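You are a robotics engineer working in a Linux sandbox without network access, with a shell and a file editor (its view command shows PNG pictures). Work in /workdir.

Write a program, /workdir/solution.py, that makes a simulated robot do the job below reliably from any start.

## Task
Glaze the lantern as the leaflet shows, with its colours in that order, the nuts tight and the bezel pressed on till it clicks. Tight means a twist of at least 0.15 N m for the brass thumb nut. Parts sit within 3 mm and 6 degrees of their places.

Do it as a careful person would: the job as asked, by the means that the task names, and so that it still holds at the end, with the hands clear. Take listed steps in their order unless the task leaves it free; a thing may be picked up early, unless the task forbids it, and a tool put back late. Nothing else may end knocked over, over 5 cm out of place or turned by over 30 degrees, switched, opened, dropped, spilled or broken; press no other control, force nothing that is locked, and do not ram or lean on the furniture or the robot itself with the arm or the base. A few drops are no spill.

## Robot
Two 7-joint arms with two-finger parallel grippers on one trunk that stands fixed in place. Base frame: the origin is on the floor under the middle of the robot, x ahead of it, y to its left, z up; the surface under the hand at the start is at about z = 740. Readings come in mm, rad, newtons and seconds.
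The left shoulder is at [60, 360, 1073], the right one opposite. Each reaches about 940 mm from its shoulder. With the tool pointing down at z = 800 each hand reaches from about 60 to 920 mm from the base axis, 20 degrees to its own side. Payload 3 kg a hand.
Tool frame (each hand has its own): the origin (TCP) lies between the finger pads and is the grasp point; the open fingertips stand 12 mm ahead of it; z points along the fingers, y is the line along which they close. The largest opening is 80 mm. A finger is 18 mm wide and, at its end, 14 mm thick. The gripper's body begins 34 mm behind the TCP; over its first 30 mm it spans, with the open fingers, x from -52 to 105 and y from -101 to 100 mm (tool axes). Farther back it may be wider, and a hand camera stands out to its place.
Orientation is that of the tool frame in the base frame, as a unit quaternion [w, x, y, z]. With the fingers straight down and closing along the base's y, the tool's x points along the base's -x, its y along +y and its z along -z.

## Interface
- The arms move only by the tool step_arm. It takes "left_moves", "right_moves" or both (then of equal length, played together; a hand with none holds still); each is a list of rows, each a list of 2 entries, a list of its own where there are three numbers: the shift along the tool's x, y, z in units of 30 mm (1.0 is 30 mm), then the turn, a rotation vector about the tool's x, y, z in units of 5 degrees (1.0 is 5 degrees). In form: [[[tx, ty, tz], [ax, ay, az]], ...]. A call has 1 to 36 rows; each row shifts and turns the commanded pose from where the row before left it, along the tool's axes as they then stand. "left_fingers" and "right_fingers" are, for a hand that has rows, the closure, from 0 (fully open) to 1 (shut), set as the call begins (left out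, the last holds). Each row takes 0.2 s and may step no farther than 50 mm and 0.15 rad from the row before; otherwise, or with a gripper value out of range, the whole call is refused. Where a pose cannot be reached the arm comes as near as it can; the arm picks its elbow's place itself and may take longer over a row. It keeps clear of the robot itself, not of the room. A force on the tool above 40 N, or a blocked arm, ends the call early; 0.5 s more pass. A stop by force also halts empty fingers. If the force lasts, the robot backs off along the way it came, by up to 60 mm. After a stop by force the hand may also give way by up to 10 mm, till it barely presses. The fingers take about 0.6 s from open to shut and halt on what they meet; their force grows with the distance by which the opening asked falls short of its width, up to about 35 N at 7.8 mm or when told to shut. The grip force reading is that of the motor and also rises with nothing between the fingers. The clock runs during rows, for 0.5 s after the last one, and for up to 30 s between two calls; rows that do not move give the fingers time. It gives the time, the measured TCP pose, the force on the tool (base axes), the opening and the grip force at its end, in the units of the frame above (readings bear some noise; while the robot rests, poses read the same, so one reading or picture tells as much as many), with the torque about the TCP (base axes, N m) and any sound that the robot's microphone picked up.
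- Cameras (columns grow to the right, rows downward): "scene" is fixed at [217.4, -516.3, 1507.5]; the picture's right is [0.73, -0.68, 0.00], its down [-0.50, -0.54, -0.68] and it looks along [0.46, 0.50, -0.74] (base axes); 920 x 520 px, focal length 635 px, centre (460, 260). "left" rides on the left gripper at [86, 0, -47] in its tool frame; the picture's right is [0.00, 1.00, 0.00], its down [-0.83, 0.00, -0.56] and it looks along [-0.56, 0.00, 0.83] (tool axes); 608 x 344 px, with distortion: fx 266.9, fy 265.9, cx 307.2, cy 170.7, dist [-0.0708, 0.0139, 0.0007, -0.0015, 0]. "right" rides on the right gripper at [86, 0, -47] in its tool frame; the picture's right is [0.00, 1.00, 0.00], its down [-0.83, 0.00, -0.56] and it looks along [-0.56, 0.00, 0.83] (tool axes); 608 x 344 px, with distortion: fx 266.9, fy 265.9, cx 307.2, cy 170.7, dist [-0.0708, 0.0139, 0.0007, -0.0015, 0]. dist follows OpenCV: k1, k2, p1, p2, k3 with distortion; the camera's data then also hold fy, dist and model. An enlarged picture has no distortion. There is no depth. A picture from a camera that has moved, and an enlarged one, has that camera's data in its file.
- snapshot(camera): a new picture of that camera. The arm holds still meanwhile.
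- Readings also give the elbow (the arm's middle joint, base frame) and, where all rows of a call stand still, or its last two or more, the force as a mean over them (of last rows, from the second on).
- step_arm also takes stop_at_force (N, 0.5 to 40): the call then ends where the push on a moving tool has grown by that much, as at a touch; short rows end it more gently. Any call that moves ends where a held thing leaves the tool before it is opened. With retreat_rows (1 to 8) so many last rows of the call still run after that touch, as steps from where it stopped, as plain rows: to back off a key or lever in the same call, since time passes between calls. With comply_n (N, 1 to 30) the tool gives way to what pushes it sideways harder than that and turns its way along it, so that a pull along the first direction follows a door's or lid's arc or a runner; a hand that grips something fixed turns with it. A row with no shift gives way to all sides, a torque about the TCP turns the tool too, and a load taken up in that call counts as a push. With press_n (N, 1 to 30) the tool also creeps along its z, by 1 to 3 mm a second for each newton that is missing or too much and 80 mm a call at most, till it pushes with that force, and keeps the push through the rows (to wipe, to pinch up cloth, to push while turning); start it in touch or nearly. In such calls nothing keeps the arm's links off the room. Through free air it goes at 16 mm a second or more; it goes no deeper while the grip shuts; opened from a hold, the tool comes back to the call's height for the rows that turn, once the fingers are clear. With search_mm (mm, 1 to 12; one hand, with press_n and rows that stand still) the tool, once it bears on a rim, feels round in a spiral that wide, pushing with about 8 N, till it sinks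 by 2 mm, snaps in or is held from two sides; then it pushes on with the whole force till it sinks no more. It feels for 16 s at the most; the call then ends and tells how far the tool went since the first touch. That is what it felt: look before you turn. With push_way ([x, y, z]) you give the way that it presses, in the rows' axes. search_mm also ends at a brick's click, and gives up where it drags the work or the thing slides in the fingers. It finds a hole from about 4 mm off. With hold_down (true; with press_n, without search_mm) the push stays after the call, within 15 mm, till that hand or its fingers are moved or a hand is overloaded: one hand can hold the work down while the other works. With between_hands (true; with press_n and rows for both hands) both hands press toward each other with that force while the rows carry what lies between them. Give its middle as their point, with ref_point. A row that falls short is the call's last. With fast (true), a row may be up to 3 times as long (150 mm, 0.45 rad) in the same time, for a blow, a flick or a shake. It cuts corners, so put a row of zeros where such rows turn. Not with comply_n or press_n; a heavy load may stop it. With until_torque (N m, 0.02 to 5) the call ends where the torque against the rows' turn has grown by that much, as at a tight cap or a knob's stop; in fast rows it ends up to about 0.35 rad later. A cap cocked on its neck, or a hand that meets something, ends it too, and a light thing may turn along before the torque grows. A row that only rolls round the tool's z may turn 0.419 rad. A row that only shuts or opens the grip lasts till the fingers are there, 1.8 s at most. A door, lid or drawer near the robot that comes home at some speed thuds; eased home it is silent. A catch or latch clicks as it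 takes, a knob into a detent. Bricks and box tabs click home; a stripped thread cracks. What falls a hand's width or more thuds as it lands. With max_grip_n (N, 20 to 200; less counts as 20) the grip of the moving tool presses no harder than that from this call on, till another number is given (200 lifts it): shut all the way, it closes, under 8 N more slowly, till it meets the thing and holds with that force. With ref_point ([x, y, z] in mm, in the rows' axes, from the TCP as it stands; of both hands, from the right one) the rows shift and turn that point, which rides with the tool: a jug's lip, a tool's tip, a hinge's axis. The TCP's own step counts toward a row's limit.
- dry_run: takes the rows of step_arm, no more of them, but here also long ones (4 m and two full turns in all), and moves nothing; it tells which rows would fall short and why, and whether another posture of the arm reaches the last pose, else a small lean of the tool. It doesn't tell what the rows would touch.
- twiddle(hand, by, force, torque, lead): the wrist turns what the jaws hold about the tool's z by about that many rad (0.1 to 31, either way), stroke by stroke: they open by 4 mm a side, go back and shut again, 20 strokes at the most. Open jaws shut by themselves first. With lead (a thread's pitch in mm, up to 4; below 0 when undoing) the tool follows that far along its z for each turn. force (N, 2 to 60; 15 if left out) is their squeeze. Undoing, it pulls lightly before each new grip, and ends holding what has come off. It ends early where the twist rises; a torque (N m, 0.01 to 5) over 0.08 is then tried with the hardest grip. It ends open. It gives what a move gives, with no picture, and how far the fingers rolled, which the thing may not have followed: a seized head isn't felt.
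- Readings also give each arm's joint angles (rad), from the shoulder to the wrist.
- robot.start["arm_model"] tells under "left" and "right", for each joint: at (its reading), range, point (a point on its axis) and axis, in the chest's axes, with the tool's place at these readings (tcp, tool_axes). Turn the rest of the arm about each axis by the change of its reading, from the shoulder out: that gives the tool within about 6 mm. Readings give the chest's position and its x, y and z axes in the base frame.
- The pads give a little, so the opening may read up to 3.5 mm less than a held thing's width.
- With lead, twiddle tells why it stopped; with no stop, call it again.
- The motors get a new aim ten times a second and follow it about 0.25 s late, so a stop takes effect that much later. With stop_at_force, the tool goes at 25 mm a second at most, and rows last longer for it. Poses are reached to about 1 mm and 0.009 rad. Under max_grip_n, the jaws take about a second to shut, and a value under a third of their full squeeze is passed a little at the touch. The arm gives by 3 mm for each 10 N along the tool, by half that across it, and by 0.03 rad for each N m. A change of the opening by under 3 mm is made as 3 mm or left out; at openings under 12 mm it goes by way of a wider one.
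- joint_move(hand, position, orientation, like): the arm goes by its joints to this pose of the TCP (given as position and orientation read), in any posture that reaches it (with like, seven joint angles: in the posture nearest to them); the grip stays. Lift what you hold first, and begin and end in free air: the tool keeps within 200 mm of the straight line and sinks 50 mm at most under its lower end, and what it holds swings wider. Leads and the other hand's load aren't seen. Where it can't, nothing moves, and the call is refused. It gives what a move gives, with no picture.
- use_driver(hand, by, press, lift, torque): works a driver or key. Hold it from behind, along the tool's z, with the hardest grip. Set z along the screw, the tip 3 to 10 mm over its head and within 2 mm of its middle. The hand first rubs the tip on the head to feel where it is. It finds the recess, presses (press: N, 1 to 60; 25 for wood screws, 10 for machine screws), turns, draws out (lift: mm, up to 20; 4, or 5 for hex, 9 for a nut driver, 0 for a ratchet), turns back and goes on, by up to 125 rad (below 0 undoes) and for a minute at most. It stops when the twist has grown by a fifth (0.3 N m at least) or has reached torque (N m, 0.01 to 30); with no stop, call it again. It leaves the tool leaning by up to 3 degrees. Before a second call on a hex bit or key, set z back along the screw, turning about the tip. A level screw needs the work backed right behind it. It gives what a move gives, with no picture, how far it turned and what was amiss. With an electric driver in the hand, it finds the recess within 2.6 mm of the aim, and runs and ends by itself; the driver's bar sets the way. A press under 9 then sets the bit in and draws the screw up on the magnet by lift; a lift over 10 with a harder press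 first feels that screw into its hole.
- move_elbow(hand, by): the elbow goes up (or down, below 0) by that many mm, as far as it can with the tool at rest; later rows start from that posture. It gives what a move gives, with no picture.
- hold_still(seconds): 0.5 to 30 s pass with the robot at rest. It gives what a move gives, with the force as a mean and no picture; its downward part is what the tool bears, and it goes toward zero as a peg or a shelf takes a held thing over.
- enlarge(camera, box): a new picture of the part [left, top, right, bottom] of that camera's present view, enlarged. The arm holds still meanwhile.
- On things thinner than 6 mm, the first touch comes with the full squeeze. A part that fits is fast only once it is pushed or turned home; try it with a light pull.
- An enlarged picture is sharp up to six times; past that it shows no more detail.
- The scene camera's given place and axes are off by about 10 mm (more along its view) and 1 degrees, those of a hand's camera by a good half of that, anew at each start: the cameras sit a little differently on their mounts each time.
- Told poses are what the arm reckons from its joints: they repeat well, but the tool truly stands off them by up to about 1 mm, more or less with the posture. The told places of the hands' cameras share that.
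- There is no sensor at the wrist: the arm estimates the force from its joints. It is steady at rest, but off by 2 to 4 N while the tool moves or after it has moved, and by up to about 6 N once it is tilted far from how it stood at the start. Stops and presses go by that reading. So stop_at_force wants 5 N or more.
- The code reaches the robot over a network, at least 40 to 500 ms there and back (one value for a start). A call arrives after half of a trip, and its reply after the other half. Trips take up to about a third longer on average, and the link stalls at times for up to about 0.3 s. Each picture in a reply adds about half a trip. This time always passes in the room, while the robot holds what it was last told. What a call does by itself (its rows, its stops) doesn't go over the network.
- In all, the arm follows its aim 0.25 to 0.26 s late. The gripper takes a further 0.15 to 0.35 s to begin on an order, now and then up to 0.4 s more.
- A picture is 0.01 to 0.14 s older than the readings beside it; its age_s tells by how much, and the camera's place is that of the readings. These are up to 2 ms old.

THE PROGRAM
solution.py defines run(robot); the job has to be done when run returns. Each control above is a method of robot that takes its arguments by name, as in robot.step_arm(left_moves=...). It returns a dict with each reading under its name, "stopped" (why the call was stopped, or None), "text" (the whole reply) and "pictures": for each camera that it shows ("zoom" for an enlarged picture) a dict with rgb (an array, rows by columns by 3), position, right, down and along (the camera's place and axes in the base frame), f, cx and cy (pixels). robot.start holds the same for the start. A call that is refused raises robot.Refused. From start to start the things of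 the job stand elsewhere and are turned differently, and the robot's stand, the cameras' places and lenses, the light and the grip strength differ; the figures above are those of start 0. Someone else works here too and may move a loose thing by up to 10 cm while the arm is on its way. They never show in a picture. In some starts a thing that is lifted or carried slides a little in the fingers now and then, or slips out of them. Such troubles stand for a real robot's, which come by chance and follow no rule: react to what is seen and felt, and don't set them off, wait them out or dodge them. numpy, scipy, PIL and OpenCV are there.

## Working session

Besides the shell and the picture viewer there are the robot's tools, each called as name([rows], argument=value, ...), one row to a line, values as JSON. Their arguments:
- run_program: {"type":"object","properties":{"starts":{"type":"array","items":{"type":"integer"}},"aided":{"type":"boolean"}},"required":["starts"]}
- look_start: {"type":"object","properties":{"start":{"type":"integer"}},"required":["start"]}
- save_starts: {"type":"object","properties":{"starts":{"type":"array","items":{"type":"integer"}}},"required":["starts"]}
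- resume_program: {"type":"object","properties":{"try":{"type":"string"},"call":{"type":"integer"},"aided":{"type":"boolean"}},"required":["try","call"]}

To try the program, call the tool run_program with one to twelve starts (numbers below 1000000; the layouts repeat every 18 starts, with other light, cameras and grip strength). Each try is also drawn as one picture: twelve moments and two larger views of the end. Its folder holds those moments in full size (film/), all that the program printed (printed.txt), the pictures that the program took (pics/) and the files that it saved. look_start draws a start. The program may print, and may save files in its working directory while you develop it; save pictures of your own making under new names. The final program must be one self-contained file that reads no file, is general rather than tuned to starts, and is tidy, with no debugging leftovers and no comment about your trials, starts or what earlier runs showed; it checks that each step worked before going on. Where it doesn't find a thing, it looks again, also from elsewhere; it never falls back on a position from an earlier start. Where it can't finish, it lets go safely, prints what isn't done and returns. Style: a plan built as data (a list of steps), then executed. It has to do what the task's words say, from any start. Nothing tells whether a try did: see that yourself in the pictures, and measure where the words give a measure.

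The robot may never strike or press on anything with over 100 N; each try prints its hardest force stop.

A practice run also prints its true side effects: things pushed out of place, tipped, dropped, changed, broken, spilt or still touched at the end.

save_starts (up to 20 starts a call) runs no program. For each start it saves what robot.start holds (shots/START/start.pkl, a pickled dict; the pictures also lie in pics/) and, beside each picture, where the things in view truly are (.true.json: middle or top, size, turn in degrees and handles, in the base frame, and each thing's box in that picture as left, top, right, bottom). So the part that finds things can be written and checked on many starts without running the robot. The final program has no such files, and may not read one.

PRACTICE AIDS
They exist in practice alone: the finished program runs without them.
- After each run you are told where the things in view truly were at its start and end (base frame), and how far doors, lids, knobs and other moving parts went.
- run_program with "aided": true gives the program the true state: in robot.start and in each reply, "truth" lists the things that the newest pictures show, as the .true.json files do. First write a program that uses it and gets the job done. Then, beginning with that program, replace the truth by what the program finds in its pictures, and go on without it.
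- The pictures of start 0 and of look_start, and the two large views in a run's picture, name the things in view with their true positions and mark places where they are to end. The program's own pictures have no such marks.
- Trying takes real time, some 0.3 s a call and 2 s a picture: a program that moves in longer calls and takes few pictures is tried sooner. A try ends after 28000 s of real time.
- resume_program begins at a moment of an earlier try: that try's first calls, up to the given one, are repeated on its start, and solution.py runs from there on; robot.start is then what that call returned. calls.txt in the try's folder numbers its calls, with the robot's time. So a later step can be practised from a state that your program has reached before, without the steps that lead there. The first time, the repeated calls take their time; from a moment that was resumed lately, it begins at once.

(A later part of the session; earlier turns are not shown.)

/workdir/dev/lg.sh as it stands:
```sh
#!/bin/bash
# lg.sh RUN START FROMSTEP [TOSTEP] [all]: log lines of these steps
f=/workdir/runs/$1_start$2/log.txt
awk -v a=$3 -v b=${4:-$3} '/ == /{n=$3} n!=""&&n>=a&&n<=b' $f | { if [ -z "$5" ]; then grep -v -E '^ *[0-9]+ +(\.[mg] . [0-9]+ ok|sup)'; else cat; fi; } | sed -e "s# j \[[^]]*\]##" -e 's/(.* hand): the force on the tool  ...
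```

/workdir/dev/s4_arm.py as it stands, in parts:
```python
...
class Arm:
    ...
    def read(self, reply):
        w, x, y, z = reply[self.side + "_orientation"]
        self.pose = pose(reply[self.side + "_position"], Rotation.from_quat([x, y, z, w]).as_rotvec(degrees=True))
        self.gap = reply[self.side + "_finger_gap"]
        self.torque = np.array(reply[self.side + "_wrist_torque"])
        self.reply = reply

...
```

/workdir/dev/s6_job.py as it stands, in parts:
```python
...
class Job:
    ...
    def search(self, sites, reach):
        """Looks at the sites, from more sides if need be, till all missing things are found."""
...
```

run_program(starts=[31,49,18,20,23,26,29,30,22,25,27,32], aided=true)

```text
start 31: the program ran to its end; ended at 787 s after 404 calls; force stops 0; side effects: none; picture: runs/019_start31/film.png
truly, at the start (base frame, mm): battery candle middle [800.0, 250.0, 805.0], turned 0.0 degrees; glass chimney middle [892.0, 230.0, 807.0], turned 0.0 degrees; orange lantern pane middle [720.0, 255.0, 795.0], turned -90.0 degrees; leaded frieze middle [720.0, -355.0, 775.0], turned -90.0 degrees; green lantern pane middle [720.0, 75.0, 795.0], turned -90.0 degrees; leaded frieze middle [720.0, -175.0, 775.0], turned -90.0 degrees; blue lantern pane middle [720.0, 165.0, 795.0], turned -90.0 degrees; leaded frieze middle [720.0, -265.0, 775.0], turned -90.0 degrees; orange lantern pane middle [655.0, 165.0, 795.0], turned -90.0 degrees; leaded frieze middle [655.0, -265.0, 775.0], turned -90.0 degrees; green lantern pane middle [655.0, 255.0, 795.0], turned -90.0 degrees; leaded frieze middle [655.0, -355.0, 775.0], turned -90.0 degrees; blue lantern pane middle [655.0, 75.0, 795.0], turned -90.0 degrees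; leaded frieze middle [655.0, -175.0, 775.0], turned -90.0 degrees; lantern roof middle [848.0, -295.0, 779.0], turned -90.0 degrees; red glass roundel middle [800.0, 150.0, 780.0], turned 0.0 degrees
truly, at the end (base frame, mm): battery candle middle [787.0, -66.0, 819.0], turned -2.0 degrees; glass chimney middle [788.0, -67.0, 821.0], turned -16.0 degrees; orange lantern pane middle [720.0, 255.0, 795.0], turned -90.0 degrees; leaded frieze middle [720.0, -355.0, 775.0], turned -90.0 degrees; green lantern pane middle [720.0, 75.0, 795.0], turned -90.0 degrees; leaded frieze middle [720.0, -175.0, 775.0], turned -90.0 degrees; blue lantern pane middle [720.0, 165.0, 795.0], turned -90.0 degrees; leaded frieze middle [720.0, -265.0, 775.0], turned -90.0 degrees; orange lantern pane middle [655.0, 165.0, 795.0], turned -90.0 degrees; leaded frieze middle [655.0, -265.0, 775.0], turned -90.0 degrees; green lantern pane middle [655.0, 255.0, 795.0], turned -90.0 degrees; leaded frieze middle [655.0, -355.0, 775.0], turned -90.0 degrees; blue lantern pane middle [655.0, 75.0, 795.0], turned -90.0 degrees; leaded frieze middle [655.0, -175.0, 775.0], turned -90.0 degrees; lantern roof middle [787.0, -67.0, 895.0], turned -91.0 degrees; red glass roundel middle [800.0, 150.0, 780.0], turned 0.0 degrees
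Stopped: the nut cannot be brought to its seat. Not fitted: nut, roundel, bezel.

start 49: the program ran to its end; ended at 650 s after 320 calls; force stops 0; side effects: none; picture: runs/019_start49/film.png
truly, at the start (base frame, mm): battery candle middle [800.0, 250.0, 805.0], turned 0.0 degrees; glass chimney middle [892.0, 230.0, 807.0], turned 0.0 degrees; orange lantern pane middle [720.0, 255.0, 795.0], turned -90.0 degrees; leaded frieze middle [720.0, -355.0, 775.0], turned -90.0 degrees; green lantern pane middle [720.0, 75.0, 795.0], turned -90.0 degrees; leaded frieze middle [720.0, -175.0, 775.0], turned -90.0 degrees; blue lantern pane middle [720.0, 165.0, 795.0], turned -90.0 degrees; leaded frieze middle [720.0, -265.0, 775.0], turned -90.0 degrees; orange lantern pane middle [655.0, 165.0, 795.0], turned -90.0 degrees; leaded frieze middle [655.0, -265.0, 775.0], turned -90.0 degrees; green lantern pane middle [655.0, 255.0, 795.0], turned -90.0 degrees; leaded frieze middle [655.0, -355.0, 775.0], turned -90.0 degrees; blue lantern pane middle [655.0, 75.0, 795.0], turned -90.0 degrees; leaded frieze middle [655.0, -175.0, 775.0], turned -90.0 degrees; lantern roof middle [848.0, -295.0, 779.0], turned -90.0 degrees; red glass roundel middle [800.0, 150.0, 780.0], turned 0.0 degrees
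truly, at the end (base frame, mm): battery candle middle [788.0, -67.0, 819.0], turned 0.0 degrees; glass chimney middle [789.0, -67.0, 821.0], turned -15.0 degrees; orange lantern pane middle [720.0, 255.0, 795.0], turned -90.0 degrees; leaded frieze middle [720.0, -355.0, 775.0], turned -90.0 degrees; green lantern pane middle [720.0, 75.0, 795.0], turned -90.0 degrees; leaded frieze middle [720.0, -175.0, 775.0], turned -90.0 degrees; blue lantern pane middle [720.0, 165.0, 795.0], turned -90.0 degrees; leaded frieze middle [720.0, -265.0, 775.0], turned -90.0 degrees; orange lantern pane middle [655.0, 165.0, 795.0], turned -90.0 degrees; leaded frieze middle [655.0, -265.0, 775.0], turned -90.0 degrees; green lantern pane middle [655.0, 255.0, 795.0], turned -90.0 degrees; leaded frieze middle [655.0, -355.0, 775.0], turned -90.0 degrees; blue lantern pane middle [655.0, 75.0, 795.0], turned -90.0 degrees; leaded frieze middle [655.0, -175.0, 775.0], turned -90.0 degrees; lantern roof middle [789.0, -68.0, 895.0], turned -90.0 degrees; red glass roundel middle [800.0, 150.0, 780.0], turned 0.0 degrees
Stopped: the nut cannot be brought to its seat. Not fitted: nut, nut, roundel, bezel.

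start 18: the program ran to its end; ended at 812 s after 412 calls; force stops 0; side effects: none; picture: runs/019_start18/film.png
truly, at the start (base frame, mm): battery candle middle [750.0, 200.0, 805.0], turned 0.0 degrees; glass chimney middle [842.0, 180.0, 807.0], turned 0.0 degrees; orange lantern pane middle [670.0, 205.0, 795.0], turned -90.0 degrees; leaded frieze middle [670.0, -405.0, 775.0], turned -90.0 degrees; green lantern pane middle [670.0, 25.0, 795.0], turned -90.0 degrees; leaded frieze middle [670.0, -225.0, 775.0], turned -90.0 degrees; blue lantern pane middle [670.0, 115.0, 795.0], turned -90.0 degrees; leaded frieze middle [670.0, -315.0, 775.0], turned -90.0 degrees; orange lantern pane middle [605.0, 115.0, 795.0], turned -90.0 degrees; leaded frieze middle [605.0, -315.0, 775.0], turned -90.0 degrees; green lantern pane middle [605.0, 205.0, 795.0], turned -90.0 degrees; leaded frieze middle [605.0, -405.0, 775.0], turned -90.0 degrees; blue lantern pane middle [605.0, 25.0, 795.0], turned -90.0 degrees; leaded frieze middle [605.0, -225.0, 775.0], turned -90.0 degrees; lantern roof middle [798.0, -345.0, 779.0], turned -90.0 degrees; red glass roundel middle [750.0, 100.0, 780.0], turned 0.0 degrees
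truly, at the end (base frame, mm): battery candle middle [770.0, -100.0, 819.0], turned -2.0 degrees; glass chimney middle [769.0, -100.0, 821.0], turned 28.0 degrees; orange lantern pane middle [671.0, 205.0, 795.0], turned -90.0 degrees; leaded frieze middle [670.0, -405.0, 775.0], turned -90.0 degrees; green lantern pane middle [671.0, 25.0, 795.0], turned -90.0 degrees; leaded frieze middle [670.0, -225.0, 775.0], turned -90.0 degrees; blue lantern pane middle [671.0, 115.0, 795.0], turned -90.0 degrees; leaded frieze middle [670.0, -315.0, 775.0], turned -90.0 degrees; orange lantern pane middle [606.0, 115.0, 795.0], turned -90.0 degrees; leaded frieze middle [605.0, -315.0, 775.0], turned -90.0 degrees; green lantern pane middle [606.0, 205.0, 795.0], turned -90.0 degrees; leaded frieze middle [605.0, -405.0, 775.0], turned -90.0 degrees; blue lantern pane middle [606.0, 25.0, 795.0], turned -90.0 degrees; leaded frieze middle [605.0, -225.0, 775.0], turned -90.0 degrees; lantern roof middle [770.0, -100.0, 895.0], turned -92.0 degrees; red glass roundel middle [751.0, 100.0, 780.0], turned 0.0 degrees
Stopped: the nut does not get tight. Not fitted: nut, nut, roundel, bezel.

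start 20: the program ran to its end; ended at 513 s after 246 calls; force stops 0; side effects: none; picture: runs/019_start20/film.png
truly, at the start (base frame, mm): battery candle middle [750.0, 150.0, 805.0], turned 0.0 degrees; glass chimney middle [842.0, 130.0, 807.0], turned 0.0 degrees; orange lantern pane middle [670.0, 155.0, 795.0], turned -90.0 degrees; leaded frieze middle [670.0, -455.0, 775.0], turned -90.0 degrees; green lantern pane middle [670.0, -25.0, 795.0], turned -90.0 degrees; leaded frieze middle [670.0, -275.0, 775.0], turned -90.0 degrees; blue lantern pane middle [670.0, 65.0, 795.0], turned -90.0 degrees; leaded frieze middle [670.0, -365.0, 775.0], turned -90.0 degrees; orange lantern pane middle [605.0, 65.0, 795.0], turned -90.0 degrees; leaded frieze middle [605.0, -365.0, 775.0], turned -90.0 degrees; green lantern pane middle [605.0, 155.0, 795.0], turned -90.0 degrees; leaded frieze middle [605.0, -455.0, 775.0], turned -90.0 degrees; blue lantern pane middle [605.0, -25.0, 795.0], turned -90.0 degrees; leaded frieze middle [605.0, -275.0, 775.0], turned -90.0 degrees; lantern roof middle [798.0, -395.0, 779.0], turned -90.0 degrees; red glass roundel middle [750.0, 50.0, 780.0], turned 0.0 degrees
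truly, at the end (base frame, mm): battery candle middle [772.0, -150.0, 819.0], turned -1.0 degrees; glass chimney middle [772.0, -150.0, 821.0], turned -1.0 degrees; orange lantern pane middle [670.0, 155.0, 795.0], turned -90.0 degrees; leaded frieze middle [670.0, -455.0, 775.0], turned -90.0 degrees; green lantern pane middle [670.0, -25.0, 795.0], turned -90.0 degrees; leaded frieze middle [670.0, -275.0, 775.0], turned -90.0 degrees; blue lantern pane middle [670.0, 65.0, 795.0], turned -90.0 degrees; leaded frieze middle [670.0, -365.0, 775.0], turned -90.0 degrees; orange lantern pane middle [605.0, 65.0, 795.0], turned -90.0 degrees; leaded frieze middle [605.0, -365.0, 775.0], turned -90.0 degrees; green lantern pane middle [605.0, 155.0, 795.0], turned -90.0 degrees; leaded frieze middle [605.0, -455.0, 775.0], turned -90.0 degrees; blue lantern pane middle [605.0, -25.0, 795.0], turned -90.0 degrees; leaded frieze middle [605.0, -275.0, 775.0], turned -90.0 degrees; lantern roof middle [772.0, -151.0, 895.0], turned -91.0 degrees; red glass roundel middle [750.0, 50.0, 780.0], turned 0.0 degrees
Stopped: the nut does not get tight. Not fitted: nut, nut, nut, roundel, bezel.

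start 23: the program ran to its end; ended at 812 s after 425 calls; force stops 0; side effects: none; picture: runs/019_start23/film.png
truly, at the start (base frame, mm): battery candle middle [750.0, 100.0, 805.0], turned 0.0 degrees; glass chimney middle [842.0, 80.0, 807.0], turned 0.0 degrees; orange lantern pane middle [670.0, 105.0, 795.0], turned -90.0 degrees; leaded frieze middle [670.0, -505.0, 775.0], turned -90.0 degrees; green lantern pane middle [670.0, -75.0, 795.0], turned -90.0 degrees; leaded frieze middle [670.0, -325.0, 775.0], turned -90.0 degrees; blue lantern pane middle [670.0, 15.0, 795.0], turned -90.0 degrees; leaded frieze middle [670.0, -415.0, 775.0], turned -90.0 degrees; orange lantern pane middle [605.0, 15.0, 795.0], turned -90.0 degrees; leaded frieze middle [605.0, -415.0, 775.0], turned -90.0 degrees; green lantern pane middle [605.0, 105.0, 795.0], turned -90.0 degrees; leaded frieze middle [605.0, -505.0, 775.0], turned -90.0 degrees; blue lantern pane middle [605.0, -75.0, 795.0], turned -90.0 degrees; leaded frieze middle [605.0, -325.0, 775.0], turned -90.0 degrees; lantern roof middle [798.0, -445.0, 779.0], turned -90.0 degrees; red glass roundel middle [750.0, 0.0, 780.0], turned 0.0 degrees
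truly, at the end (base frame, mm): battery candle middle [766.0, -199.0, 819.0], turned 39.0 degrees; glass chimney middle [765.0, -198.0, 821.0], turned 28.0 degrees; orange lantern pane middle [670.0, 105.0, 795.0], turned -90.0 degrees; leaded frieze middle [670.0, -505.0, 775.0], turned -90.0 degrees; green lantern pane middle [670.0, -75.0, 795.0], turned -90.0 degrees; leaded frieze middle [670.0, -325.0, 775.0], turned -90.0 degrees; blue lantern pane middle [670.0, 15.0, 795.0], turned -90.0 degrees; leaded frieze middle [670.0, -415.0, 775.0], turned -90.0 degrees; orange lantern pane middle [605.0, 15.0, 795.0], turned -90.0 degrees; leaded frieze middle [605.0, -415.0, 775.0], turned -90.0 degrees; green lantern pane middle [605.0, 105.0, 795.0], turned -90.0 degrees; leaded frieze middle [605.0, -505.0, 775.0], turned -90.0 degrees; blue lantern pane middle [605.0, -75.0, 795.0], turned -90.0 degrees; leaded frieze middle [605.0, -325.0, 775.0], turned -90.0 degrees; lantern roof middle [765.0, -199.0, 895.0], turned -92.0 degrees; red glass roundel middle [750.0, 0.0, 780.0], turned 0.0 degrees
Stopped: the nut does not get tight. Not fitted: nut, nut, roundel, bezel.

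start 26: the program ran to its end; ended at 463 s after 215 calls; force stops 0; side effects: none; picture: runs/019_start26/film.png
truly, at the start (base frame, mm): battery candle middle [750.0, 50.0, 805.0], turned 0.0 degrees; glass chimney middle [842.0, 30.0, 807.0], turned 0.0 degrees; orange lantern pane middle [670.0, 55.0, 795.0], turned -90.0 degrees; leaded frieze middle [670.0, -555.0, 775.0], turned -90.0 degrees; green lantern pane middle [670.0, -125.0, 795.0], turned -90.0 degrees; leaded frieze middle [670.0, -375.0, 775.0], turned -90.0 degrees; blue lantern pane middle [670.0, -35.0, 795.0], turned -90.0 degrees; leaded frieze middle [670.0, -465.0, 775.0], turned -90.0 degrees; orange lantern pane middle [605.0, -35.0, 795.0], turned -90.0 degrees; leaded frieze middle [605.0, -465.0, 775.0], turned -90.0 degrees; green lantern pane middle [605.0, 55.0, 795.0], turned -90.0 degrees; leaded frieze middle [605.0, -555.0, 775.0], turned -90.0 degrees; blue lantern pane middle [605.0, -125.0, 795.0], turned -90.0 degrees; leaded frieze middle [605.0, -375.0, 775.0], turned -90.0 degrees; lantern roof middle [798.0, -495.0, 779.0], turned -90.0 degrees; red glass roundel middle [750.0, -50.0, 780.0], turned 0.0 degrees
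truly, at the end (base frame, mm): battery candle middle [772.0, -250.0, 819.0], turned 0.0 degrees; glass chimney middle [772.0, -250.0, 821.0], turned 22.0 degrees; orange lantern pane middle [670.0, 55.0, 795.0], turned -90.0 degrees; leaded frieze middle [670.0, -555.0, 775.0], turned -90.0 degrees; green lantern pane middle [670.0, -125.0, 795.0], turned -90.0 degrees; leaded frieze middle [670.0, -375.0, 775.0], turned -90.0 degrees; blue lantern pane middle [670.0, -35.0, 795.0], turned -90.0 degrees; leaded frieze middle [670.0, -465.0, 775.0], turned -90.0 degrees; orange lantern pane middle [605.0, -35.0, 795.0], turned -90.0 degrees; leaded frieze middle [605.0, -465.0, 775.0], turned -90.0 degrees; green lantern pane middle [605.0, 55.0, 795.0], turned -90.0 degrees; leaded frieze middle [605.0, -555.0, 775.0], turned -90.0 degrees; blue lantern pane middle [605.0, -125.0, 795.0], turned -90.0 degrees; leaded frieze middle [605.0, -375.0, 775.0], turned -90.0 degrees; lantern roof middle [772.0, -251.0, 895.0], turned -90.0 degrees; red glass roundel middle [750.0, -50.0, 780.0], turned 0.0 degrees
Stopped: the nut cannot be brought to its seat. Not fitted: nut, nut, roundel, bezel.

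start 29: the program ran to its end; ended at 531 s after 271 calls; force stops 0; side effects: none; picture: runs/019_start29/film.png
truly, at the start (base frame, mm): battery candle middle [750.0, 250.0, 805.0], turned 0.0 degrees; glass chimney middle [842.0, 230.0, 807.0], turned 0.0 degrees; orange lantern pane middle [670.0, 255.0, 795.0], turned -90.0 degrees; leaded frieze middle [670.0, -355.0, 775.0], turned -90.0 degrees; green lantern pane middle [670.0, 75.0, 795.0], turned -90.0 degrees; leaded frieze middle [670.0, -175.0, 775.0], turned -90.0 degrees; blue lantern pane middle [670.0, 165.0, 795.0], turned -90.0 degrees; leaded frieze middle [670.0, -265.0, 775.0], turned -90.0 degrees; orange lantern pane middle [605.0, 165.0, 795.0], turned -90.0 degrees; leaded frieze middle [605.0, -265.0, 775.0], turned -90.0 degrees; green lantern pane middle [605.0, 255.0, 795.0], turned -90.0 degrees; leaded frieze middle [605.0, -355.0, 775.0], turned -90.0 degrees; blue lantern pane middle [605.0, 75.0, 795.0], turned -90.0 degrees; leaded frieze middle [605.0, -175.0, 775.0], turned -90.0 degrees; lantern roof middle [798.0, -295.0, 779.0], turned -90.0 degrees; red glass roundel middle [750.0, 150.0, 780.0], turned 0.0 degrees
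truly, at the end (base frame, mm): battery candle middle [771.0, -48.0, 819.0], turned 31.0 degrees; glass chimney middle [771.0, -49.0, 821.0], turned 1.0 degrees; orange lantern pane middle [670.0, 255.0, 795.0], turned -90.0 degrees; leaded frieze middle [670.0, -355.0, 775.0], turned -90.0 degrees; green lantern pane middle [670.0, 75.0, 795.0], turned -90.0 degrees; leaded frieze middle [670.0, -175.0, 775.0], turned -90.0 degrees; blue lantern pane middle [670.0, 165.0, 795.0], turned -90.0 degrees; leaded frieze middle [670.0, -265.0, 775.0], turned -90.0 degrees; orange lantern pane middle [605.0, 165.0, 795.0], turned -90.0 degrees; leaded frieze middle [605.0, -265.0, 775.0], turned -90.0 degrees; green lantern pane middle [605.0, 255.0, 795.0], turned -90.0 degrees; leaded frieze middle [605.0, -355.0, 775.0], turned -90.0 degrees; blue lantern pane middle [605.0, 75.0, 795.0], turned -90.0 degrees; leaded frieze middle [605.0, -175.0, 775.0], turned -90.0 degrees; lantern roof middle [771.0, -49.0, 895.0], turned -90.0 degrees; red glass roundel middle [750.0, 150.0, 780.0], turned 0.0 degrees
Stopped: the nut does not get tight. Not fitted: nut, nut, nut, roundel, bezel.

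start 30: the program ran to its end; ended at 513 s after 228 calls; force stops 0; side effects: none; picture: runs/019_start30/film.png
truly, at the start (base frame, mm): battery candle middle [750.0, 250.0, 805.0], turned 0.0 degrees; glass chimney middle [842.0, 230.0, 807.0], turned 0.0 degrees; orange lantern pane middle [670.0, 255.0, 795.0], turned -90.0 degrees; leaded frieze middle [670.0, -355.0, 775.0], turned -90.0 degrees; green lantern pane middle [670.0, 75.0, 795.0], turned -90.0 degrees; leaded frieze middle [670.0, -175.0, 775.0], turned -90.0 degrees; blue lantern pane middle [670.0, 165.0, 795.0], turned -90.0 degrees; leaded frieze middle [670.0, -265.0, 775.0], turned -90.0 degrees; orange lantern pane middle [605.0, 165.0, 795.0], turned -90.0 degrees; leaded frieze middle [605.0, -265.0, 775.0], turned -90.0 degrees; green lantern pane middle [605.0, 255.0, 795.0], turned -90.0 degrees; leaded frieze middle [605.0, -355.0, 775.0], turned -90.0 degrees; blue lantern pane middle [605.0, 75.0, 795.0], turned -90.0 degrees; leaded frieze middle [605.0, -175.0, 775.0], turned -90.0 degrees; lantern roof middle [798.0, -295.0, 779.0], turned -90.0 degrees; red glass roundel middle [750.0, 150.0, 780.0], turned 0.0 degrees
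truly, at the end (base frame, mm): battery candle middle [771.0, -50.0, 819.0], turned 30.0 degrees; glass chimney middle [770.0, -49.0, 821.0], turned 15.0 degrees; orange lantern pane middle [670.0, 255.0, 795.0], turned -90.0 degrees; leaded frieze middle [670.0, -355.0, 775.0], turned -90.0 degrees; green lantern pane middle [670.0, 75.0, 795.0], turned -90.0 degrees; leaded frieze middle [670.0, -175.0, 775.0], turned -90.0 degrees; blue lantern pane middle [670.0, 165.0, 795.0], turned -90.0 degrees; leaded frieze middle [670.0, -265.0, 775.0], turned -90.0 degrees; orange lantern pane middle [605.0, 165.0, 795.0], turned -90.0 degrees; leaded frieze middle [605.0, -265.0, 775.0], turned -90.0 degrees; green lantern pane middle [605.0, 255.0, 795.0], turned -90.0 degrees; leaded frieze middle [605.0, -355.0, 775.0], turned -90.0 degrees; blue lantern pane middle [605.0, 75.0, 795.0], turned -90.0 degrees; leaded frieze middle [605.0, -175.0, 775.0], turned -90.0 degrees; lantern roof middle [771.0, -50.0, 895.0], turned -90.0 degrees; red glass roundel middle [750.0, 150.0, 780.0], turned 0.0 degrees
Stopped: the nut cannot be brought to its seat. Not fitted: nut, nut, roundel, bezel.

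start 22: the program ran to its end; ended at 1057 s after 531 calls; force stops 0; side effects: none; picture: runs/019_start22/film.png
truly, at the start (base frame, mm): battery candle middle [750.0, 200.0, 805.0], turned 0.0 degrees; glass chimney middle [842.0, 180.0, 807.0], turned 0.0 degrees; orange lantern pane middle [670.0, 205.0, 795.0], turned -90.0 degrees; leaded frieze middle [670.0, -405.0, 775.0], turned -90.0 degrees; green lantern pane middle [670.0, 25.0, 795.0], turned -90.0 degrees; leaded frieze middle [670.0, -225.0, 775.0], turned -90.0 degrees; blue lantern pane middle [670.0, 115.0, 795.0], turned -90.0 degrees; leaded frieze middle [670.0, -315.0, 775.0], turned -90.0 degrees; orange lantern pane middle [605.0, 115.0, 795.0], turned -90.0 degrees; leaded frieze middle [605.0, -315.0, 775.0], turned -90.0 degrees; green lantern pane middle [605.0, 205.0, 795.0], turned -90.0 degrees; leaded frieze middle [605.0, -405.0, 775.0], turned -90.0 degrees; blue lantern pane middle [605.0, 25.0, 795.0], turned -90.0 degrees; leaded frieze middle [605.0, -225.0, 775.0], turned -90.0 degrees; lantern roof middle [798.0, -345.0, 779.0], turned -90.0 degrees; red glass roundel middle [750.0, 100.0, 780.0], turned 0.0 degrees
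truly, at the end (base frame, mm): battery candle middle [769.0, -99.0, 819.0], turned -1.0 degrees; glass chimney middle [769.0, -100.0, 821.0], turned -1.0 degrees; orange lantern pane middle [670.0, 205.0, 795.0], turned -90.0 degrees; leaded frieze middle [670.0, -405.0, 775.0], turned -90.0 degrees; green lantern pane middle [670.0, 25.0, 795.0], turned -90.0 degrees; leaded frieze middle [670.0, -225.0, 775.0], turned -90.0 degrees; blue lantern pane middle [670.0, 115.0, 795.0], turned -90.0 degrees; leaded frieze middle [670.0, -315.0, 775.0], turned -90.0 degrees; orange lantern pane middle [605.0, 115.0, 795.0], turned -90.0 degrees; leaded frieze middle [605.0, -315.0, 775.0], turned -90.0 degrees; green lantern pane middle [605.0, 205.0, 795.0], turned -90.0 degrees; leaded frieze middle [605.0, -405.0, 775.0], turned -90.0 degrees; blue lantern pane middle [605.0, 25.0, 795.0], turned -90.0 degrees; leaded frieze middle [605.0, -225.0, 775.0], turned -90.0 degrees; lantern roof middle [769.0, -100.0, 895.0], turned -91.0 degrees; red glass roundel middle [769.0, -100.0, 914.0], turned 45.0 degrees
The lantern is glazed.

start 25: the program ran to its end; ended at 569 s after 268 calls; force stops 0; side effects: none; picture: runs/019_start25/film.png
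truly, at the start (base frame, mm): battery candle middle [750.0, 200.0, 805.0], turned 0.0 degrees; glass chimney middle [842.0, 180.0, 807.0], turned 0.0 degrees; orange lantern pane middle [670.0, 205.0, 795.0], turned -90.0 degrees; leaded frieze middle [670.0, -405.0, 775.0], turned -90.0 degrees; green lantern pane middle [670.0, 25.0, 795.0], turned -90.0 degrees; leaded frieze middle [670.0, -225.0, 775.0], turned -90.0 degrees; blue lantern pane middle [670.0, 115.0, 795.0], turned -90.0 degrees; leaded frieze middle [670.0, -315.0, 775.0], turned -90.0 degrees; orange lantern pane middle [605.0, 115.0, 795.0], turned -90.0 degrees; leaded frieze middle [605.0, -315.0, 775.0], turned -90.0 degrees; green lantern pane middle [605.0, 205.0, 795.0], turned -90.0 degrees; leaded frieze middle [605.0, -405.0, 775.0], turned -90.0 degrees; blue lantern pane middle [605.0, 25.0, 795.0], turned -90.0 degrees; leaded frieze middle [605.0, -225.0, 775.0], turned -90.0 degrees; lantern roof middle [798.0, -345.0, 779.0], turned -90.0 degrees; red glass roundel middle [750.0, 100.0, 780.0], turned 0.0 degrees
truly, at the end (base frame, mm): battery candle middle [771.0, -100.0, 819.0], turned 0.0 degrees; glass chimney middle [771.0, -99.0, 821.0], turned -4.0 degrees; orange lantern pane middle [670.0, 205.0, 795.0], turned -90.0 degrees; leaded frieze middle [670.0, -405.0, 775.0], turned -90.0 degrees; green lantern pane middle [670.0, 25.0, 795.0], turned -90.0 degrees; leaded frieze middle [670.0, -225.0, 775.0], turned -90.0 degrees; blue lantern pane middle [670.0, 115.0, 795.0], turned -90.0 degrees; leaded frieze middle [670.0, -315.0, 775.0], turned -90.0 degrees; orange lantern pane middle [605.0, 115.0, 795.0], turned -90.0 degrees; leaded frieze middle [605.0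, -315.0, 775.0], turned -90.0 degrees; green lantern pane middle [605.0, 205.0, 795.0], turned -90.0 degrees; leaded frieze middle [605.0, -405.0, 775.0], turned -90.0 degrees; blue lantern pane middle [605.0, 25.0, 795.0], turned -90.0 degrees; leaded frieze middle [605.0, -225.0, 775.0], turned -90.0 degrees; lantern roof middle [771.0, -100.0, 895.0], turned -90.0 degrees; red glass roundel middle [750.0, 100.0, 780.0], turned 0.0 degrees
Stopped: the nut does not get tight. Not fitted: nut, nut, nut, roundel, bezel.

start 27: the program ran to its end; ended at 1076 s after 511 calls; force stops 1, the hardest at 40 N; side effects: none; picture: runs/019_start27/film.png
truly, at the start (base frame, mm): battery candle middle [750.0, 200.0, 805.0], turned 0.0 degrees; glass chimney middle [842.0, 180.0, 807.0], turned 0.0 degrees; orange lantern pane middle [670.0, 205.0, 795.0], turned -90.0 degrees; leaded frieze middle [670.0, -405.0, 775.0], turned -90.0 degrees; green lantern pane middle [670.0, 25.0, 795.0], turned -90.0 degrees; leaded frieze middle [670.0, -225.0, 775.0], turned -90.0 degrees; blue lantern pane middle [670.0, 115.0, 795.0], turned -90.0 degrees; leaded frieze middle [670.0, -315.0, 775.0], turned -90.0 degrees; orange lantern pane middle [605.0, 115.0, 795.0], turned -90.0 degrees; leaded frieze middle [605.0, -315.0, 775.0], turned -90.0 degrees; green lantern pane middle [605.0, 205.0, 795.0], turned -90.0 degrees; leaded frieze middle [605.0, -405.0, 775.0], turned -90.0 degrees; blue lantern pane middle [605.0, 25.0, 795.0], turned -90.0 degrees; leaded frieze middle [605.0, -225.0, 775.0], turned -90.0 degrees; lantern roof middle [798.0, -345.0, 779.0], turned -90.0 degrees; red glass roundel middle [750.0, 100.0, 780.0], turned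 0.0 degrees
truly, at the end (base frame, mm): battery candle middle [770.0, -99.0, 819.0], turned -2.0 degrees; glass chimney middle [771.0, -100.0, 821.0], turned -2.0 degrees; orange lantern pane middle [670.0, 205.0, 795.0], turned -90.0 degrees; leaded frieze middle [670.0, -405.0, 775.0], turned -90.0 degrees; green lantern pane middle [670.0, 25.0, 795.0], turned -90.0 degrees; leaded frieze middle [670.0, -225.0, 775.0], turned -90.0 degrees; blue lantern pane middle [670.0, 115.0, 795.0], turned -90.0 degrees; leaded frieze middle [670.0, -315.0, 775.0], turned -90.0 degrees; orange lantern pane middle [605.0, 115.0, 795.0], turned -90.0 degrees; leaded frieze middle [605.0, -315.0, 775.0], turned -90.0 degrees; green lantern pane middle [605.0, 205.0, 795.0], turned -90.0 degrees; leaded frieze middle [605.0, -405.0, 775.0], turned -90.0 degrees; blue lantern pane middle [605.0, 25.0, 795.0], turned -90.0 degrees; leaded frieze middle [605.0, -225.0, 775.0], turned -90.0 degrees; lantern roof middle [771.0, -100.0, 895.0], turned -91.0 degrees; red glass roundel middle [771.0, -100.0, 914.0], turned 44.0 degrees
The lantern is glazed.

start 32: the program ran to its end; ended at 926 s after 442 calls; force stops 6, the hardest at 40 N; side effects: none; picture: runs/019_start32/film.png
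truly, at the start (base frame, mm): battery candle middle [750.0, 250.0, 805.0], turned 0.0 degrees; glass chimney middle [842.0, 230.0, 807.0], turned 0.0 degrees; orange lantern pane middle [670.0, 255.0, 795.0], turned -90.0 degrees; leaded frieze middle [670.0, -355.0, 775.0], turned -90.0 degrees; green lantern pane middle [670.0, 75.0, 795.0], turned -90.0 degrees; leaded frieze middle [670.0, -175.0, 775.0], turned -90.0 degrees; blue lantern pane middle [670.0, 165.0, 795.0], turned -90.0 degrees; leaded frieze middle [670.0, -265.0, 775.0], turned -90.0 degrees; orange lantern pane middle [605.0, 165.0, 795.0], turned -90.0 degrees; leaded frieze middle [605.0, -265.0, 775.0], turned -90.0 degrees; green lantern pane middle [605.0, 255.0, 795.0], turned -90.0 degrees; leaded frieze middle [605.0, -355.0, 775.0], turned -90.0 degrees; blue lantern pane middle [605.0, 75.0, 795.0], turned -90.0 degrees; leaded frieze middle [605.0, -175.0, 775.0], turned -90.0 degrees; lantern roof middle [798.0, -295.0, 779.0], turned -90.0 degrees; red glass roundel middle [750.0, 150.0, 780.0], turned 0.0 degrees
truly, at the end (base frame, mm): battery candle middle [774.0, -34.0, 819.0], turned 22.0 degrees; glass chimney middle [774.0, -34.0, 821.0], turned -9.0 degrees; orange lantern pane middle [671.0, 254.0, 795.0], turned -90.0 degrees; leaded frieze middle [671.0, -356.0, 775.0], turned -90.0 degrees; green lantern pane middle [671.0, 74.0, 795.0], turned -90.0 degrees; leaded frieze middle [671.0, -176.0, 775.0], turned -90.0 degrees; blue lantern pane middle [671.0, 164.0, 795.0], turned -90.0 degrees; leaded frieze middle [671.0, -266.0, 775.0], turned -90.0 degrees; orange lantern pane middle [606.0, 164.0, 795.0], turned -90.0 degrees; leaded frieze middle [606.0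, -266.0, 775.0], turned -90.0 degrees; green lantern pane middle [606.0, 254.0, 795.0], turned -90.0 degrees; leaded frieze middle [606.0, -356.0, 775.0], turned -90.0 degrees; blue lantern pane middle [735.0, 167.0, 776.0], turned -116.0 degrees; leaded frieze middle [606.0, -176.0, 775.0], turned -90.0 degrees; lantern roof middle [772.0, -33.0, 895.0], turned -98.0 degrees; red glass roundel middle [750.0, 113.0, 762.0], turned 87.0 degrees
Stopped: the nut cannot be brought to its seat. Not fitted: nut, nut, roundel, bezel.
```

```bash
cd /workdir; for s in 31 49 18 20 23 26 29 30 22 25 27 32; do echo "-- $s"; grep -E '==|LOST|CONFIRM|HEARD|found.*\[\]' runs/019_start$s/log.txt | grep -v -E '== [012] ' | cut -c1-105 | sed 's/  */ /g; s/call.*//'; done
```

```text
-- 31
 227 == 3 nut -0 right cost 42 w22 tilt 20 drop 0.0 stroke 75 from [-115 -37] 
 530 == 4 nut -0 left cost 24 w22 tilt 20 drop 0.0 stroke 120 from [-117 17] 
-- 49
 254 == 3 nut -0 right cost 46 w22 tilt 20 drop 0.0 stroke 65 from [-115 -38] 
 269 LOST something is in the way to the nut
 280 == 3 nut -0 right cost 46 w22 tilt 20 drop 0.0 stroke 65 from [-139 -17] 
 563 == 4 nut -0 left cost 24 w22 tilt 20 drop 0.0 stroke 120 from [-116 17] 
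 584 LOST the nut is not in the fingers
 601 == 4 nut -0 left cost 24 w22 tilt 20 drop 0.0 stroke 120 from [-118 18] 
 624 LOST the nut slipped out
-- 18
 175 == 3 nut -0 right cost 28 w22 tilt 20 drop 0.0 stroke 95 from [-150 -54] 
 442 == 4 nut -0 left cost 42 w22 tilt -45 drop 0.0 stroke 85 from [-151 55] 
-- 20
 191 == 3 nut -0 right cost 26 w22 tilt 20 drop 0.0 stroke 105 from [-150 -0] 
-- 23
 111 LOST the candle is not in the fingers
 211 == 3 nut -0 right cost 23 w22 tilt 10 drop 0.0 stroke 105 from [-149 -55] 
 420 == 4 nut -0 left cost 46 w22 tilt -45 drop 0.0 stroke 75 from [-148 53] 
-- 26
 140 LOST the chimney is not where it was
 212 == 3 nut -0 right cost 22 w22 tilt 5 drop 0.0 stroke 105 from [-150 -55] 
-- 29
 173 == 3 nut -0 right cost 37 w22 tilt 20 drop 0.0 stroke 90 from [-150 -55] 
-- 30
 196 == 3 nut -0 right cost 37 w22 tilt 20 drop 0.0 stroke 90 from [-149 -55] 
-- 22
 173 == 3 nut -0 right cost 27 w22 tilt 20 drop 0.0 stroke 95 from [-149 -55] 
 453 == 4 nut -0 left cost 42 w22 tilt -40 drop 0.0 stroke 95 from [-150 54] 
 732 == 5 nut -0 right cost 22 w22 tilt 0 drop 0.0 stroke 100 from [-149 -3] 
 982 == 6 roundel -0 right cost 18 w45 tilt 20 drop 5.9 stroke 0 from [-17 198] 
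1011 == 7 bezel -0 left cost 7 w59 tilt 20 drop 0.0 stroke 0 from [75 173] 
1042 HEARD ['heard: snap']
-- 25
 140 HEARD ['heard: thud']
 140 LOST the chimney slipped out
 214 == 3 nut -0 right cost 28 w22 tilt 20 drop 0.0 stroke 95 from [-150 1] 
-- 27
 182 == 3 nut -0 right cost 27 w22 tilt 20 drop 0.0 stroke 95 from [-149 -54] 
 198 LOST the nut is not in the fingers
 209 == 3 nut -0 right cost 27 w22 tilt 20 drop 0.0 stroke 95 from [-150 -54] 
 452 == 4 nut -0 left cost 44 w22 tilt -45 drop 0.0 stroke 90 from [-151 55] 
 777 == 5 nut -0 right cost 22 w22 tilt 0 drop 0.0 stroke 100 from [-150 0] 
1006 == 6 roundel -0 right cost 18 w45 tilt 20 drop 5.9 stroke 0 from [-18 199] 
1034 == 7 bezel -0 left cost 6 w59 tilt 20 drop 0.0 stroke 0 from [74 173] 
1062 HEARD ['heard: snap']
-- 32
 185 == 3 nut -0 right cost 39 w22 tilt 20 drop 0.0 stroke 90 from [-150 -56] 
 426 == 4 nut -0 right cost 43 w22 tilt -45 drop 0.0 stroke 115 from [-151 53] 
 784 LOST the nut is not in the fingers
 805 found [] wall 3057
 813 == 4 nut -0 left cost 42 w22 tilt -40 drop 0.0 stroke 80 from [-161 92] 
 838 LOST the nut slipped out
 852 == 4 nut -0 left cost 42 w22 tilt -40 drop 0.0 stroke 80 from [-163 95] 
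 862 LOST the nut is not where it was
 874 == 4 nut -0 right cost 36 w22 tilt -35 drop 0.0 stroke 120 from [-163 91] 
 900 LOST the nut slipped out
```

```bash
cd /workdir; for s in 20 25; do dev/lg.sh 019 $s 3 3 all | grep -E '\.T r' | awk '{print $1,$4,$5,$6,$7,$8,$9,"e",$11,$12,$13,$14,"F",$16,$17,$18,"Tz",$20,$22,$23,$24}' | cut -c1-110 | sed -n '1,3p;17,40p'; echo; done
```

```text
232 14 ok [830.8 -114.7 901.9] y-26 e [0.8 -0.4 -0.1] 0.5 F [2 -3 -2] Tz -0.08 20.5  
240 14 ok [830.1 -114.5 901.7] y-26 e [0.2 -0.2 -0.3] 0.5 F [-2 0 -2] Tz -0.12 20.5  
247 14 ok [829.3 -114.0 902.2] y-26 e [-0.7 0.4 0.2] 0.4 F [1 1 -2] Tz 0.14 20.3  
365 14 ok [831.1 -114.7 901.9] y-26 e [0.4 -0.0 -0.1] 0.3 F [0 -2 -2] Tz 0.06 20.3  
373 14 ok [830.5 -114.7 902.4] y-26 e [-0.5 -0.0 0.4] 0.6 F [1 -1 -1] Tz 0.02 20.3  
381 14 ok [830.5 -114.8 901.3] y-26 e [-0.2 0.0 -0.7] 0.5 F [-2 2 -3] Tz -0.09 20.3  
390 14 ok [831.3 -115.0 903.9] y-25 e [0.6 -0.1 1.9] 0.1 F [-0 1 1] Tz 0.01 20.2  
397 14 ok [831.6 -115.2 903.7] y-25 e [0.6 -0.4 1.7] 0.3 F [-2 -1 3] Tz 0.06 20.2  
406 14 ok [832.0 -115.1 903.9] y-25 e [0.9 -0.2 1.9] 0.3 F [-0 -2 1] Tz 0.11 20.2  
414 14 ok [830.8 -114.9 903.5] y-25 e [-0.2 -0.3 1.5] 0.4 F [-2 -1 2] Tz 0.05 20.2  
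423 14 ok [831.1 -115.0 903.7] y-25 e [-0.2 0.1 1.7] 0.2 F [-1 -0 4] Tz 0.00 20.0  
431 14 ok [831.5 -115.0 903.7] y-26 e [0.1 0.1 1.7] 0.4 F [-2 -0 2] Tz 0.14 20.0  
439 14 ok [831.3 -114.9 903.5] y-25 e [-0.1 0.1 1.5] 0.3 F [-2 1 2] Tz 0.01 20.0  
447 14 ok [831.4 -115.0 903.8] y-25 e [-0.2 0.0 1.8] 0.3 F [-2 1 2] Tz 0.07 20.0  
456 14 ok [831.6 -114.9 903.5] y-25 e [0.2 0.1 1.5] 0.4 F [-2 -2 2] Tz 0.14 20.0  
464 14 ok [832.2 -115.5 901.1] y-25 e [0.6 -0.6 -0.9] 0.4 F [1 -1 -1] Tz 0.22 20.5  
473 14 ok [832.1 -115.5 904.0] y-25 e [0.3 -0.2 2.0] 0.2 F [-3 -2 1] Tz 0.12 20.0  
478 14 NO [832.4 -117.8 902.0] y77 e [0.7 -2.5 -0.0] 102.2 F [-0 -2 -1] Tz 0.36 20.5 row 2
483 35 NO [832.5 -116.8 901.8] y78 e [0.8 -1.5 -0.2] 103.4 F [1 -3 -1] Tz 0.17 20.7 row 2
491 35 NO [831.4 -117.1 903.2] y43 e [-0.3 -1.8 1.2] 68.2 F [2 -2 -1] Tz 0.09 20.2 row 14
502 35 ok [830.6 -114.5 903.6] y-25 e [-1.1 0.8 1.6] 0.6 F [-0 -6 -1] Tz 0.24 20.0  

254 12 ok [829.8 -64.9 901.8] y-25 e [-0.2 -0.0 0.7] 0.2 F [-3 4 3] Tz -0.08 21.2  
262 12 ok [829.6 -64.9 901.2] y-25 e [-0.3 0.0 0.1] 0.3 F [0 4 3] Tz -0.08 21.2  
270 12 ok [829.4 -64.9 901.4] y-25 e [-0.6 0.2 0.3] 0.3 F [-1 4 5] Tz -0.10 20.5  
383 12 ok [830.0 -65.1 901.0] y-25 e [-0.3 0.3 -0.1] 0.3 F [-8 -1 2] Tz -0.11 20.5  
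390 12 ok [831.2 -65.9 900.9] y-25 e [0.8 -0.6 -0.2] 0.4 F [5 4 2] Tz -0.04 21.2  
399 12 ok [830.3 -65.3 901.6] y-25 e [-0.3 0.3 0.5] 0.2 F [-0 5 1] Tz -0.08 20.9  
407 12 ok [830.1 -65.4 901.4] y-25 e [-0.3 -0.0 0.3] 0.3 F [2 1 5] Tz -0.22 20.5  
415 12 ok [830.3 -65.3 901.0] y-25 e [-0.2 0.3 -0.1] 0.1 F [-3 3 2] Tz -0.10 21.2  
422 12 ok [831.0 -65.9 900.9] y-25 e [0.5 -0.5 -0.2] 0.2 F [1 4 2] Tz 0.14 20.5  
429 12 NO [831.3 -66.6 900.8] y45 e [0.8 -0.9 -0.3] 69.6 F [-2 4 4] Tz -0.27 20.5 row 5
439 32 NO [829.5 -65.9 901.8] y4 e [-1.0 -0.2 0.7] 29.0 F [1 -2 2] Tz -0.09 20.9 row 24
447 32 NO [830.7 -67.0 900.7] y42 e [0.2 -1.3 -0.4] 67.0 F [1 3 3] Tz 0.03 20.5 row 11
458 32 ok [830.1 -64.9 901.0] y-25 e [-0.4 0.8 -0.1] 0.4 F [-4 -1 3] Tz -0.18 20.5  
468 12 ok [830.9 -65.4 901.9] y-25 e [0.0 -0.1 0.8] 0.4 F [-1 3 2] Tz -0.12 20.5  
477 12 ok [831.2 -65.8 900.7] y-25 e [0.6 -0.6 -0.4] 0.4 F [-2 3 4] Tz -0.16 20.5  
485 12 ok [831.0 -65.5 901.4] y-26 e [0.4 0.0 0.3] 0.7 F [1 6 1] Tz -0.13 20.5  
493 12 ok [830.8 -65.4 901.5] y-25 e [0.1 -0.0 0.4] 0.2 F [-0 5 3] Tz -0.25 20.5  
502 12 ok [831.2 -65.4 901.7] y-25 e [0.6 -0.1 0.6] 0.3 F [-2 4 3] Tz -0.28 20.5  
511 12 NO [831.6 -66.1 901.4] y2 e [0.9 -0.9 0.3] 27.5 F [3 5 2] Tz 0.00 20.9 row 10
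519 32 NO [830.4 -66.7 901.0] y38 e [-0.3 -1.5 -0.1] 63.0 F [0 1 1] Tz -0.21 20.5 row 12
532 32 ok [830.0 -64.9 901.4] y-25 e [-0.7 0.3 0.3] 0.3 F [-1 -1 2] Tz -0.18 20.9  
541 12 ok [830.5 -64.8 901.5] y-25 e [-0.0 0.4 0.4] 0.3 F [-2 -0 4] Tz -0.16 20.9  
550 12 ok [830.5 -64.9 900.9] y-26 e [-0.1 -0.1 -0.2] 0.5 F [-1 1 2] Tz -0.05 20.9  
558 12 ok [830.7 -64.7 901.1] y-25 e [0.2 0.2 0.0] 0.3 F [-0 1 1] Tz -0.22 20.5  
```

```bash
cd /workdir; python3 - <<'E'
import re,glob
for s in (31,49,18,20,23,26,29,30,22,25,27,32):
    L=open(f'runs/019_start{s}/log.txt').read().split('\n'); cur=None; out=[]
    for l in L:
        if ' == ' in l:
            m=re.search(r'== (\d+) (\w+).*tilt (-?\d+).*stroke (\d+)',l); cur=dict(k=m[2],tilt=m[3],st=int(m[4]),seq='',z=[],gap=[]); out.append(cur)
        elif '.T ' in l:
            m=re.search(r'\.T . (\d+) (ok|NO) \[\S+ \S+ (\S+)\].*e \[.*?\] (\S+) F.*gap (\S+)',l)
            cur['seq']+='.' if m[2]=='ok' else f'<{cur["st"]-float(m[4]):.0f}>'; cur['z'].append(float(m[3])); cur['gap'].append(float(m[5]))
    for c in out:
        if c['seq']: print(s,'tilt',c['tilt'],c['st'],c['seq'],'z',c['z'][2],c['z'][-1],'gap',c['gap'][2],c['gap'][-1])
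E
grep -h -o 'grasp.force[^,]*' runs/019_start20/calls.txt | head -2; dev/lg.sh 019 49 4 4 all | sed -n '1,40p' | cut -c1-130
```

```text
31 tilt 20 75 ................................<17><26><14><19> z 900.9 900.5 gap 20.7 20.4
31 tilt 20 120 ...........<30>........<24><19><18> z 901.0 901.8 gap 20.7 20.4
49 tilt 20 65 ................................<55><8><9> z 900.1 900.5 gap 20.7 20.3
18 tilt 20 95 ...........................<64><20><20> z 900.0 900.8 gap 21.2 20.6
18 tilt -45 85 .......<30>...............................<42><1>. z 901.3 902.1 gap 20.7 20.6
20 tilt 20 105 ..............................<3><2><37>. z 902.2 903.6 gap 20.3 20.0
23 tilt 10 105 ...................<25><43><16><14> z 899.4 899.6 gap 21.3 20.3
23 tilt -45 75 .............................<39>....<17><3>......<18><7><34>..<74> z 901.4 901.5 gap 20.6 20.6
26 tilt 5 105 ...........<73>.......<59><22><26><24> z 900.0 900.3 gap 20.7 20.4
29 tilt 20 90 ...............................<0>........ z 900.9 901.4 gap 21.2 21.1
30 tilt 20 90 ........................<71><36><33><71><0><0> z 901.0 901.2 gap 21.1 20.5
22 tilt 20 95 .......<41>..............<94>.<16><14><87><61><13> z 901.1 900.9 gap 21.3 20.5
22 tilt -40 95 ......................<95>...<95><21><7> z 902.8 902.8 gap 20.7 20.7
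22 tilt 0 100 <36>...<68>.......<77><37>.<21>.......<17><13><8> z 901.0 900.4 gap 21.4 20.5
25 tilt 20 95 ......................<25><66><28>......<68><32>.... z 901.4 901.1 gap 20.5 20.5
27 tilt 20 95 .....................<94><23><29><26><5> z 901.1 900.6 gap 20.5 21.1
27 tilt -45 90 <90><60><90>...<89><45><90>..<90><72><68><83>....<89><76><86>..<90><67><3><75><0> z 902.8 903.1 gap 20.8 20.2
27 tilt 0 100 ....................<85><19><20> z 900.5 901.1 gap 21.1 20.5
32 tilt 20 90 .......................<66><12><15> z 902.1 901.4 gap 20.7 20.4
32 tilt -45 115 .<85>..<78><24><35><42><83><90>.<83><88><93><49>....<46><69><26><86><93>... z 900.7 903.6 gap 20.4 20.4
 563 == 4 nut -0 left cost 24 w22 tilt 20 drop 0.0 stroke 120 from [-116 17] call 287 wall 1993
 575 .m r 17 ok [601.5 -561.4 1030.0] y0 e [1.5 -1.4 -0.1] 0.5 F [-1 0 -1] Tz -0.07 gap 27.3 
 578 .m l 11 ok [670.9 -50.1 847.1] y-30 e [-0.4 0.1 0.2] 0.2 F [-1 -2 1] Tz -0.02 gap 33.9 
 578 sup nut [54] 0.60
 579 .m l 2 ok [670.4 -50.5 799.8] y-30 e [0.9 -0.0 0.3] 0.2 F [-1 -1 -0] Tz 0.14 gap 33.9 
 581 .F l 5 ok [669.1 -50.3 777.3] y-30 e [-0.4 0.2 -0.2] 0.2 F [-0 -2 0] Tz 0.31 gap 33.9 
 582 .g l 1 ok [669.0 -50.4 777.6] y-30 e [-0.5 0.1 0.1] 0.4 F [1 -3 1] Tz 0.36 gap 20.7 
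 584 .m l 3 NO [669.3 -50.6 797.5] y-30 e [-0.2 -0.1 0.0] 0.4 F [-2 -2 -0] Tz 0.10 gap 0.0 row 3 (left hand): the held thing left 
 584 pick d [-1.8 -0.2 0.6 0.0 -0.0 -0.0] 
 584 LOST the nut is not in the fingers
 585 .g l 1 ok [669.4 -50.5 797.5] y-30 e [0.1 0.1 0.0] 0.0 F [-2 -2 -0] Tz 0.10 gap 12.1 
 590 .m l 22 ok [600.9 561.1 1030.0] y-0 e [0.9 1.1 -0.1] 0.1 F [-1 -1 -1] Tz 0.05 gap 12.1 
 592 elbow l [0.2 0.2 -0.6 2.0 0.1 1.0 -0.4] [0.2 0.2 -0.6 2.0 0.1 1.0 -0.4] [0.0 -0.4 -0.1]
 595 .m r 16 ok [566.9 -27.0 1013.0] y-13 e [-0.7 0.6 -0.3] 0.2 F [-1 0 -1] Tz -0.15 gap 0.0 
 598 .m r 8 ok [586.7 -115.6 1013.1] y37 e [0.3 -0.9 -0.2] 0.2 F [-0 1 -1] Tz -0.09 gap 0.0 
 601 .m r 8 ok [665.5 -156.0 1012.6] y87 e [0.3 0.3 -0.7] 0.3 F [-1 0 -2] Tz -0.10 gap 0.0 
 601 found nut wall 2056 [-118 18]0/0.98/0.44
 601 == 4 nut -0 left cost 24 w22 tilt 20 drop 0.0 stroke 120 from [-118 18] call 303 wall 2062
 612 .m r 13 ok [599.3 -560.1 1029.3] y0 e [-0.7 -0.1 -0.8] 0.3 F [-2 0 -1] Tz -0.05 gap 0.0 
 617 .m l 21 ok [670.0 -48.3 846.8] y-30 e [0.1 0.0 0.1] 0.3 F [0 -1 2] Tz 0.03 gap 33.9 
 617 sup nut [58] 0.72
 618 .m l 2 ok [668.1 -50.4 799.1] y-30 e [0.0 -0.2 -0.2] 0.3 F [-1 -2 1] Tz 0.20 gap 33.9 
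 620 .F l 5 ok [668.2 -50.1 778.2] y-30 e [0.1 0.1 0.9] 0.2 F [-1 -2 2] Tz 0.00 gap 33.9 
 622 .g l 1 ok [668.0 -50.4 778.3] y-30 e [-0.1 -0.2 1.0] 0.2 F [-1 -2 2] Tz 0.16 gap 20.7 
 623 .m l 3 ok [668.6 -50.4 797.5] y-30 e [0.5 -0.2 0.2] 0.2 F [-0 -3 -1] Tz 0.01 gap 20.7 
 623 pick d [-1.9 -1.9 0.6 -0.0 -0.0 -0.0] 
 624 .m l 14 NO [668.2 -50.1 939.9] y-30 e [-58.7 -17.4 22.9] 59.9 F [0 -2 0] Tz 0.11 gap 0.0 row 4 (left hand): the held thing le
 624 LOST the nut slipped out
 626 .g l 1 ok [668.4 -50.1 940.3] y-30 e [0.2 -0.0 0.4] 0.1 F [-1 -1 0] Tz 0.07 gap 12.1 
 630 .m l 19 ok [600.1 560.5 1030.5] y-0 e [0.1 0.5 0.4] 0.3 F [-1 -0 -1] Tz 0.10 gap 12.1 
 634 .m r 16 ok [565.5 -27.3 1013.3] y-13 e [-0.7 0.2 0.0] 0.3 F [-0 -1 -1] Tz 0.02 gap 0.0 
 637 .m r 8 ok [585.0 -114.4 1013.4] y37 e [-0.1 0.2 0.1] 0.1 F [-0 -0 -1] Tz -0.04 gap 0.0 
 640 .m r 8 ok [663.7 -155.3 1012.9] y87 e [-0.2 0.8 -0.4] 0.2 F [-1 0 -1] Tz 0.07 gap 0.0 
 640 found nut wall 2132 [-119 30]0/0.98/0.42
 650 .m r 13 ok [600.9 -560.2 1030.6] y0 e [0.9 -0.2 0.5] 0.2 F [-1 1 -1] Tz -0.09 gap 0.0 
 650 END wall 2147
```

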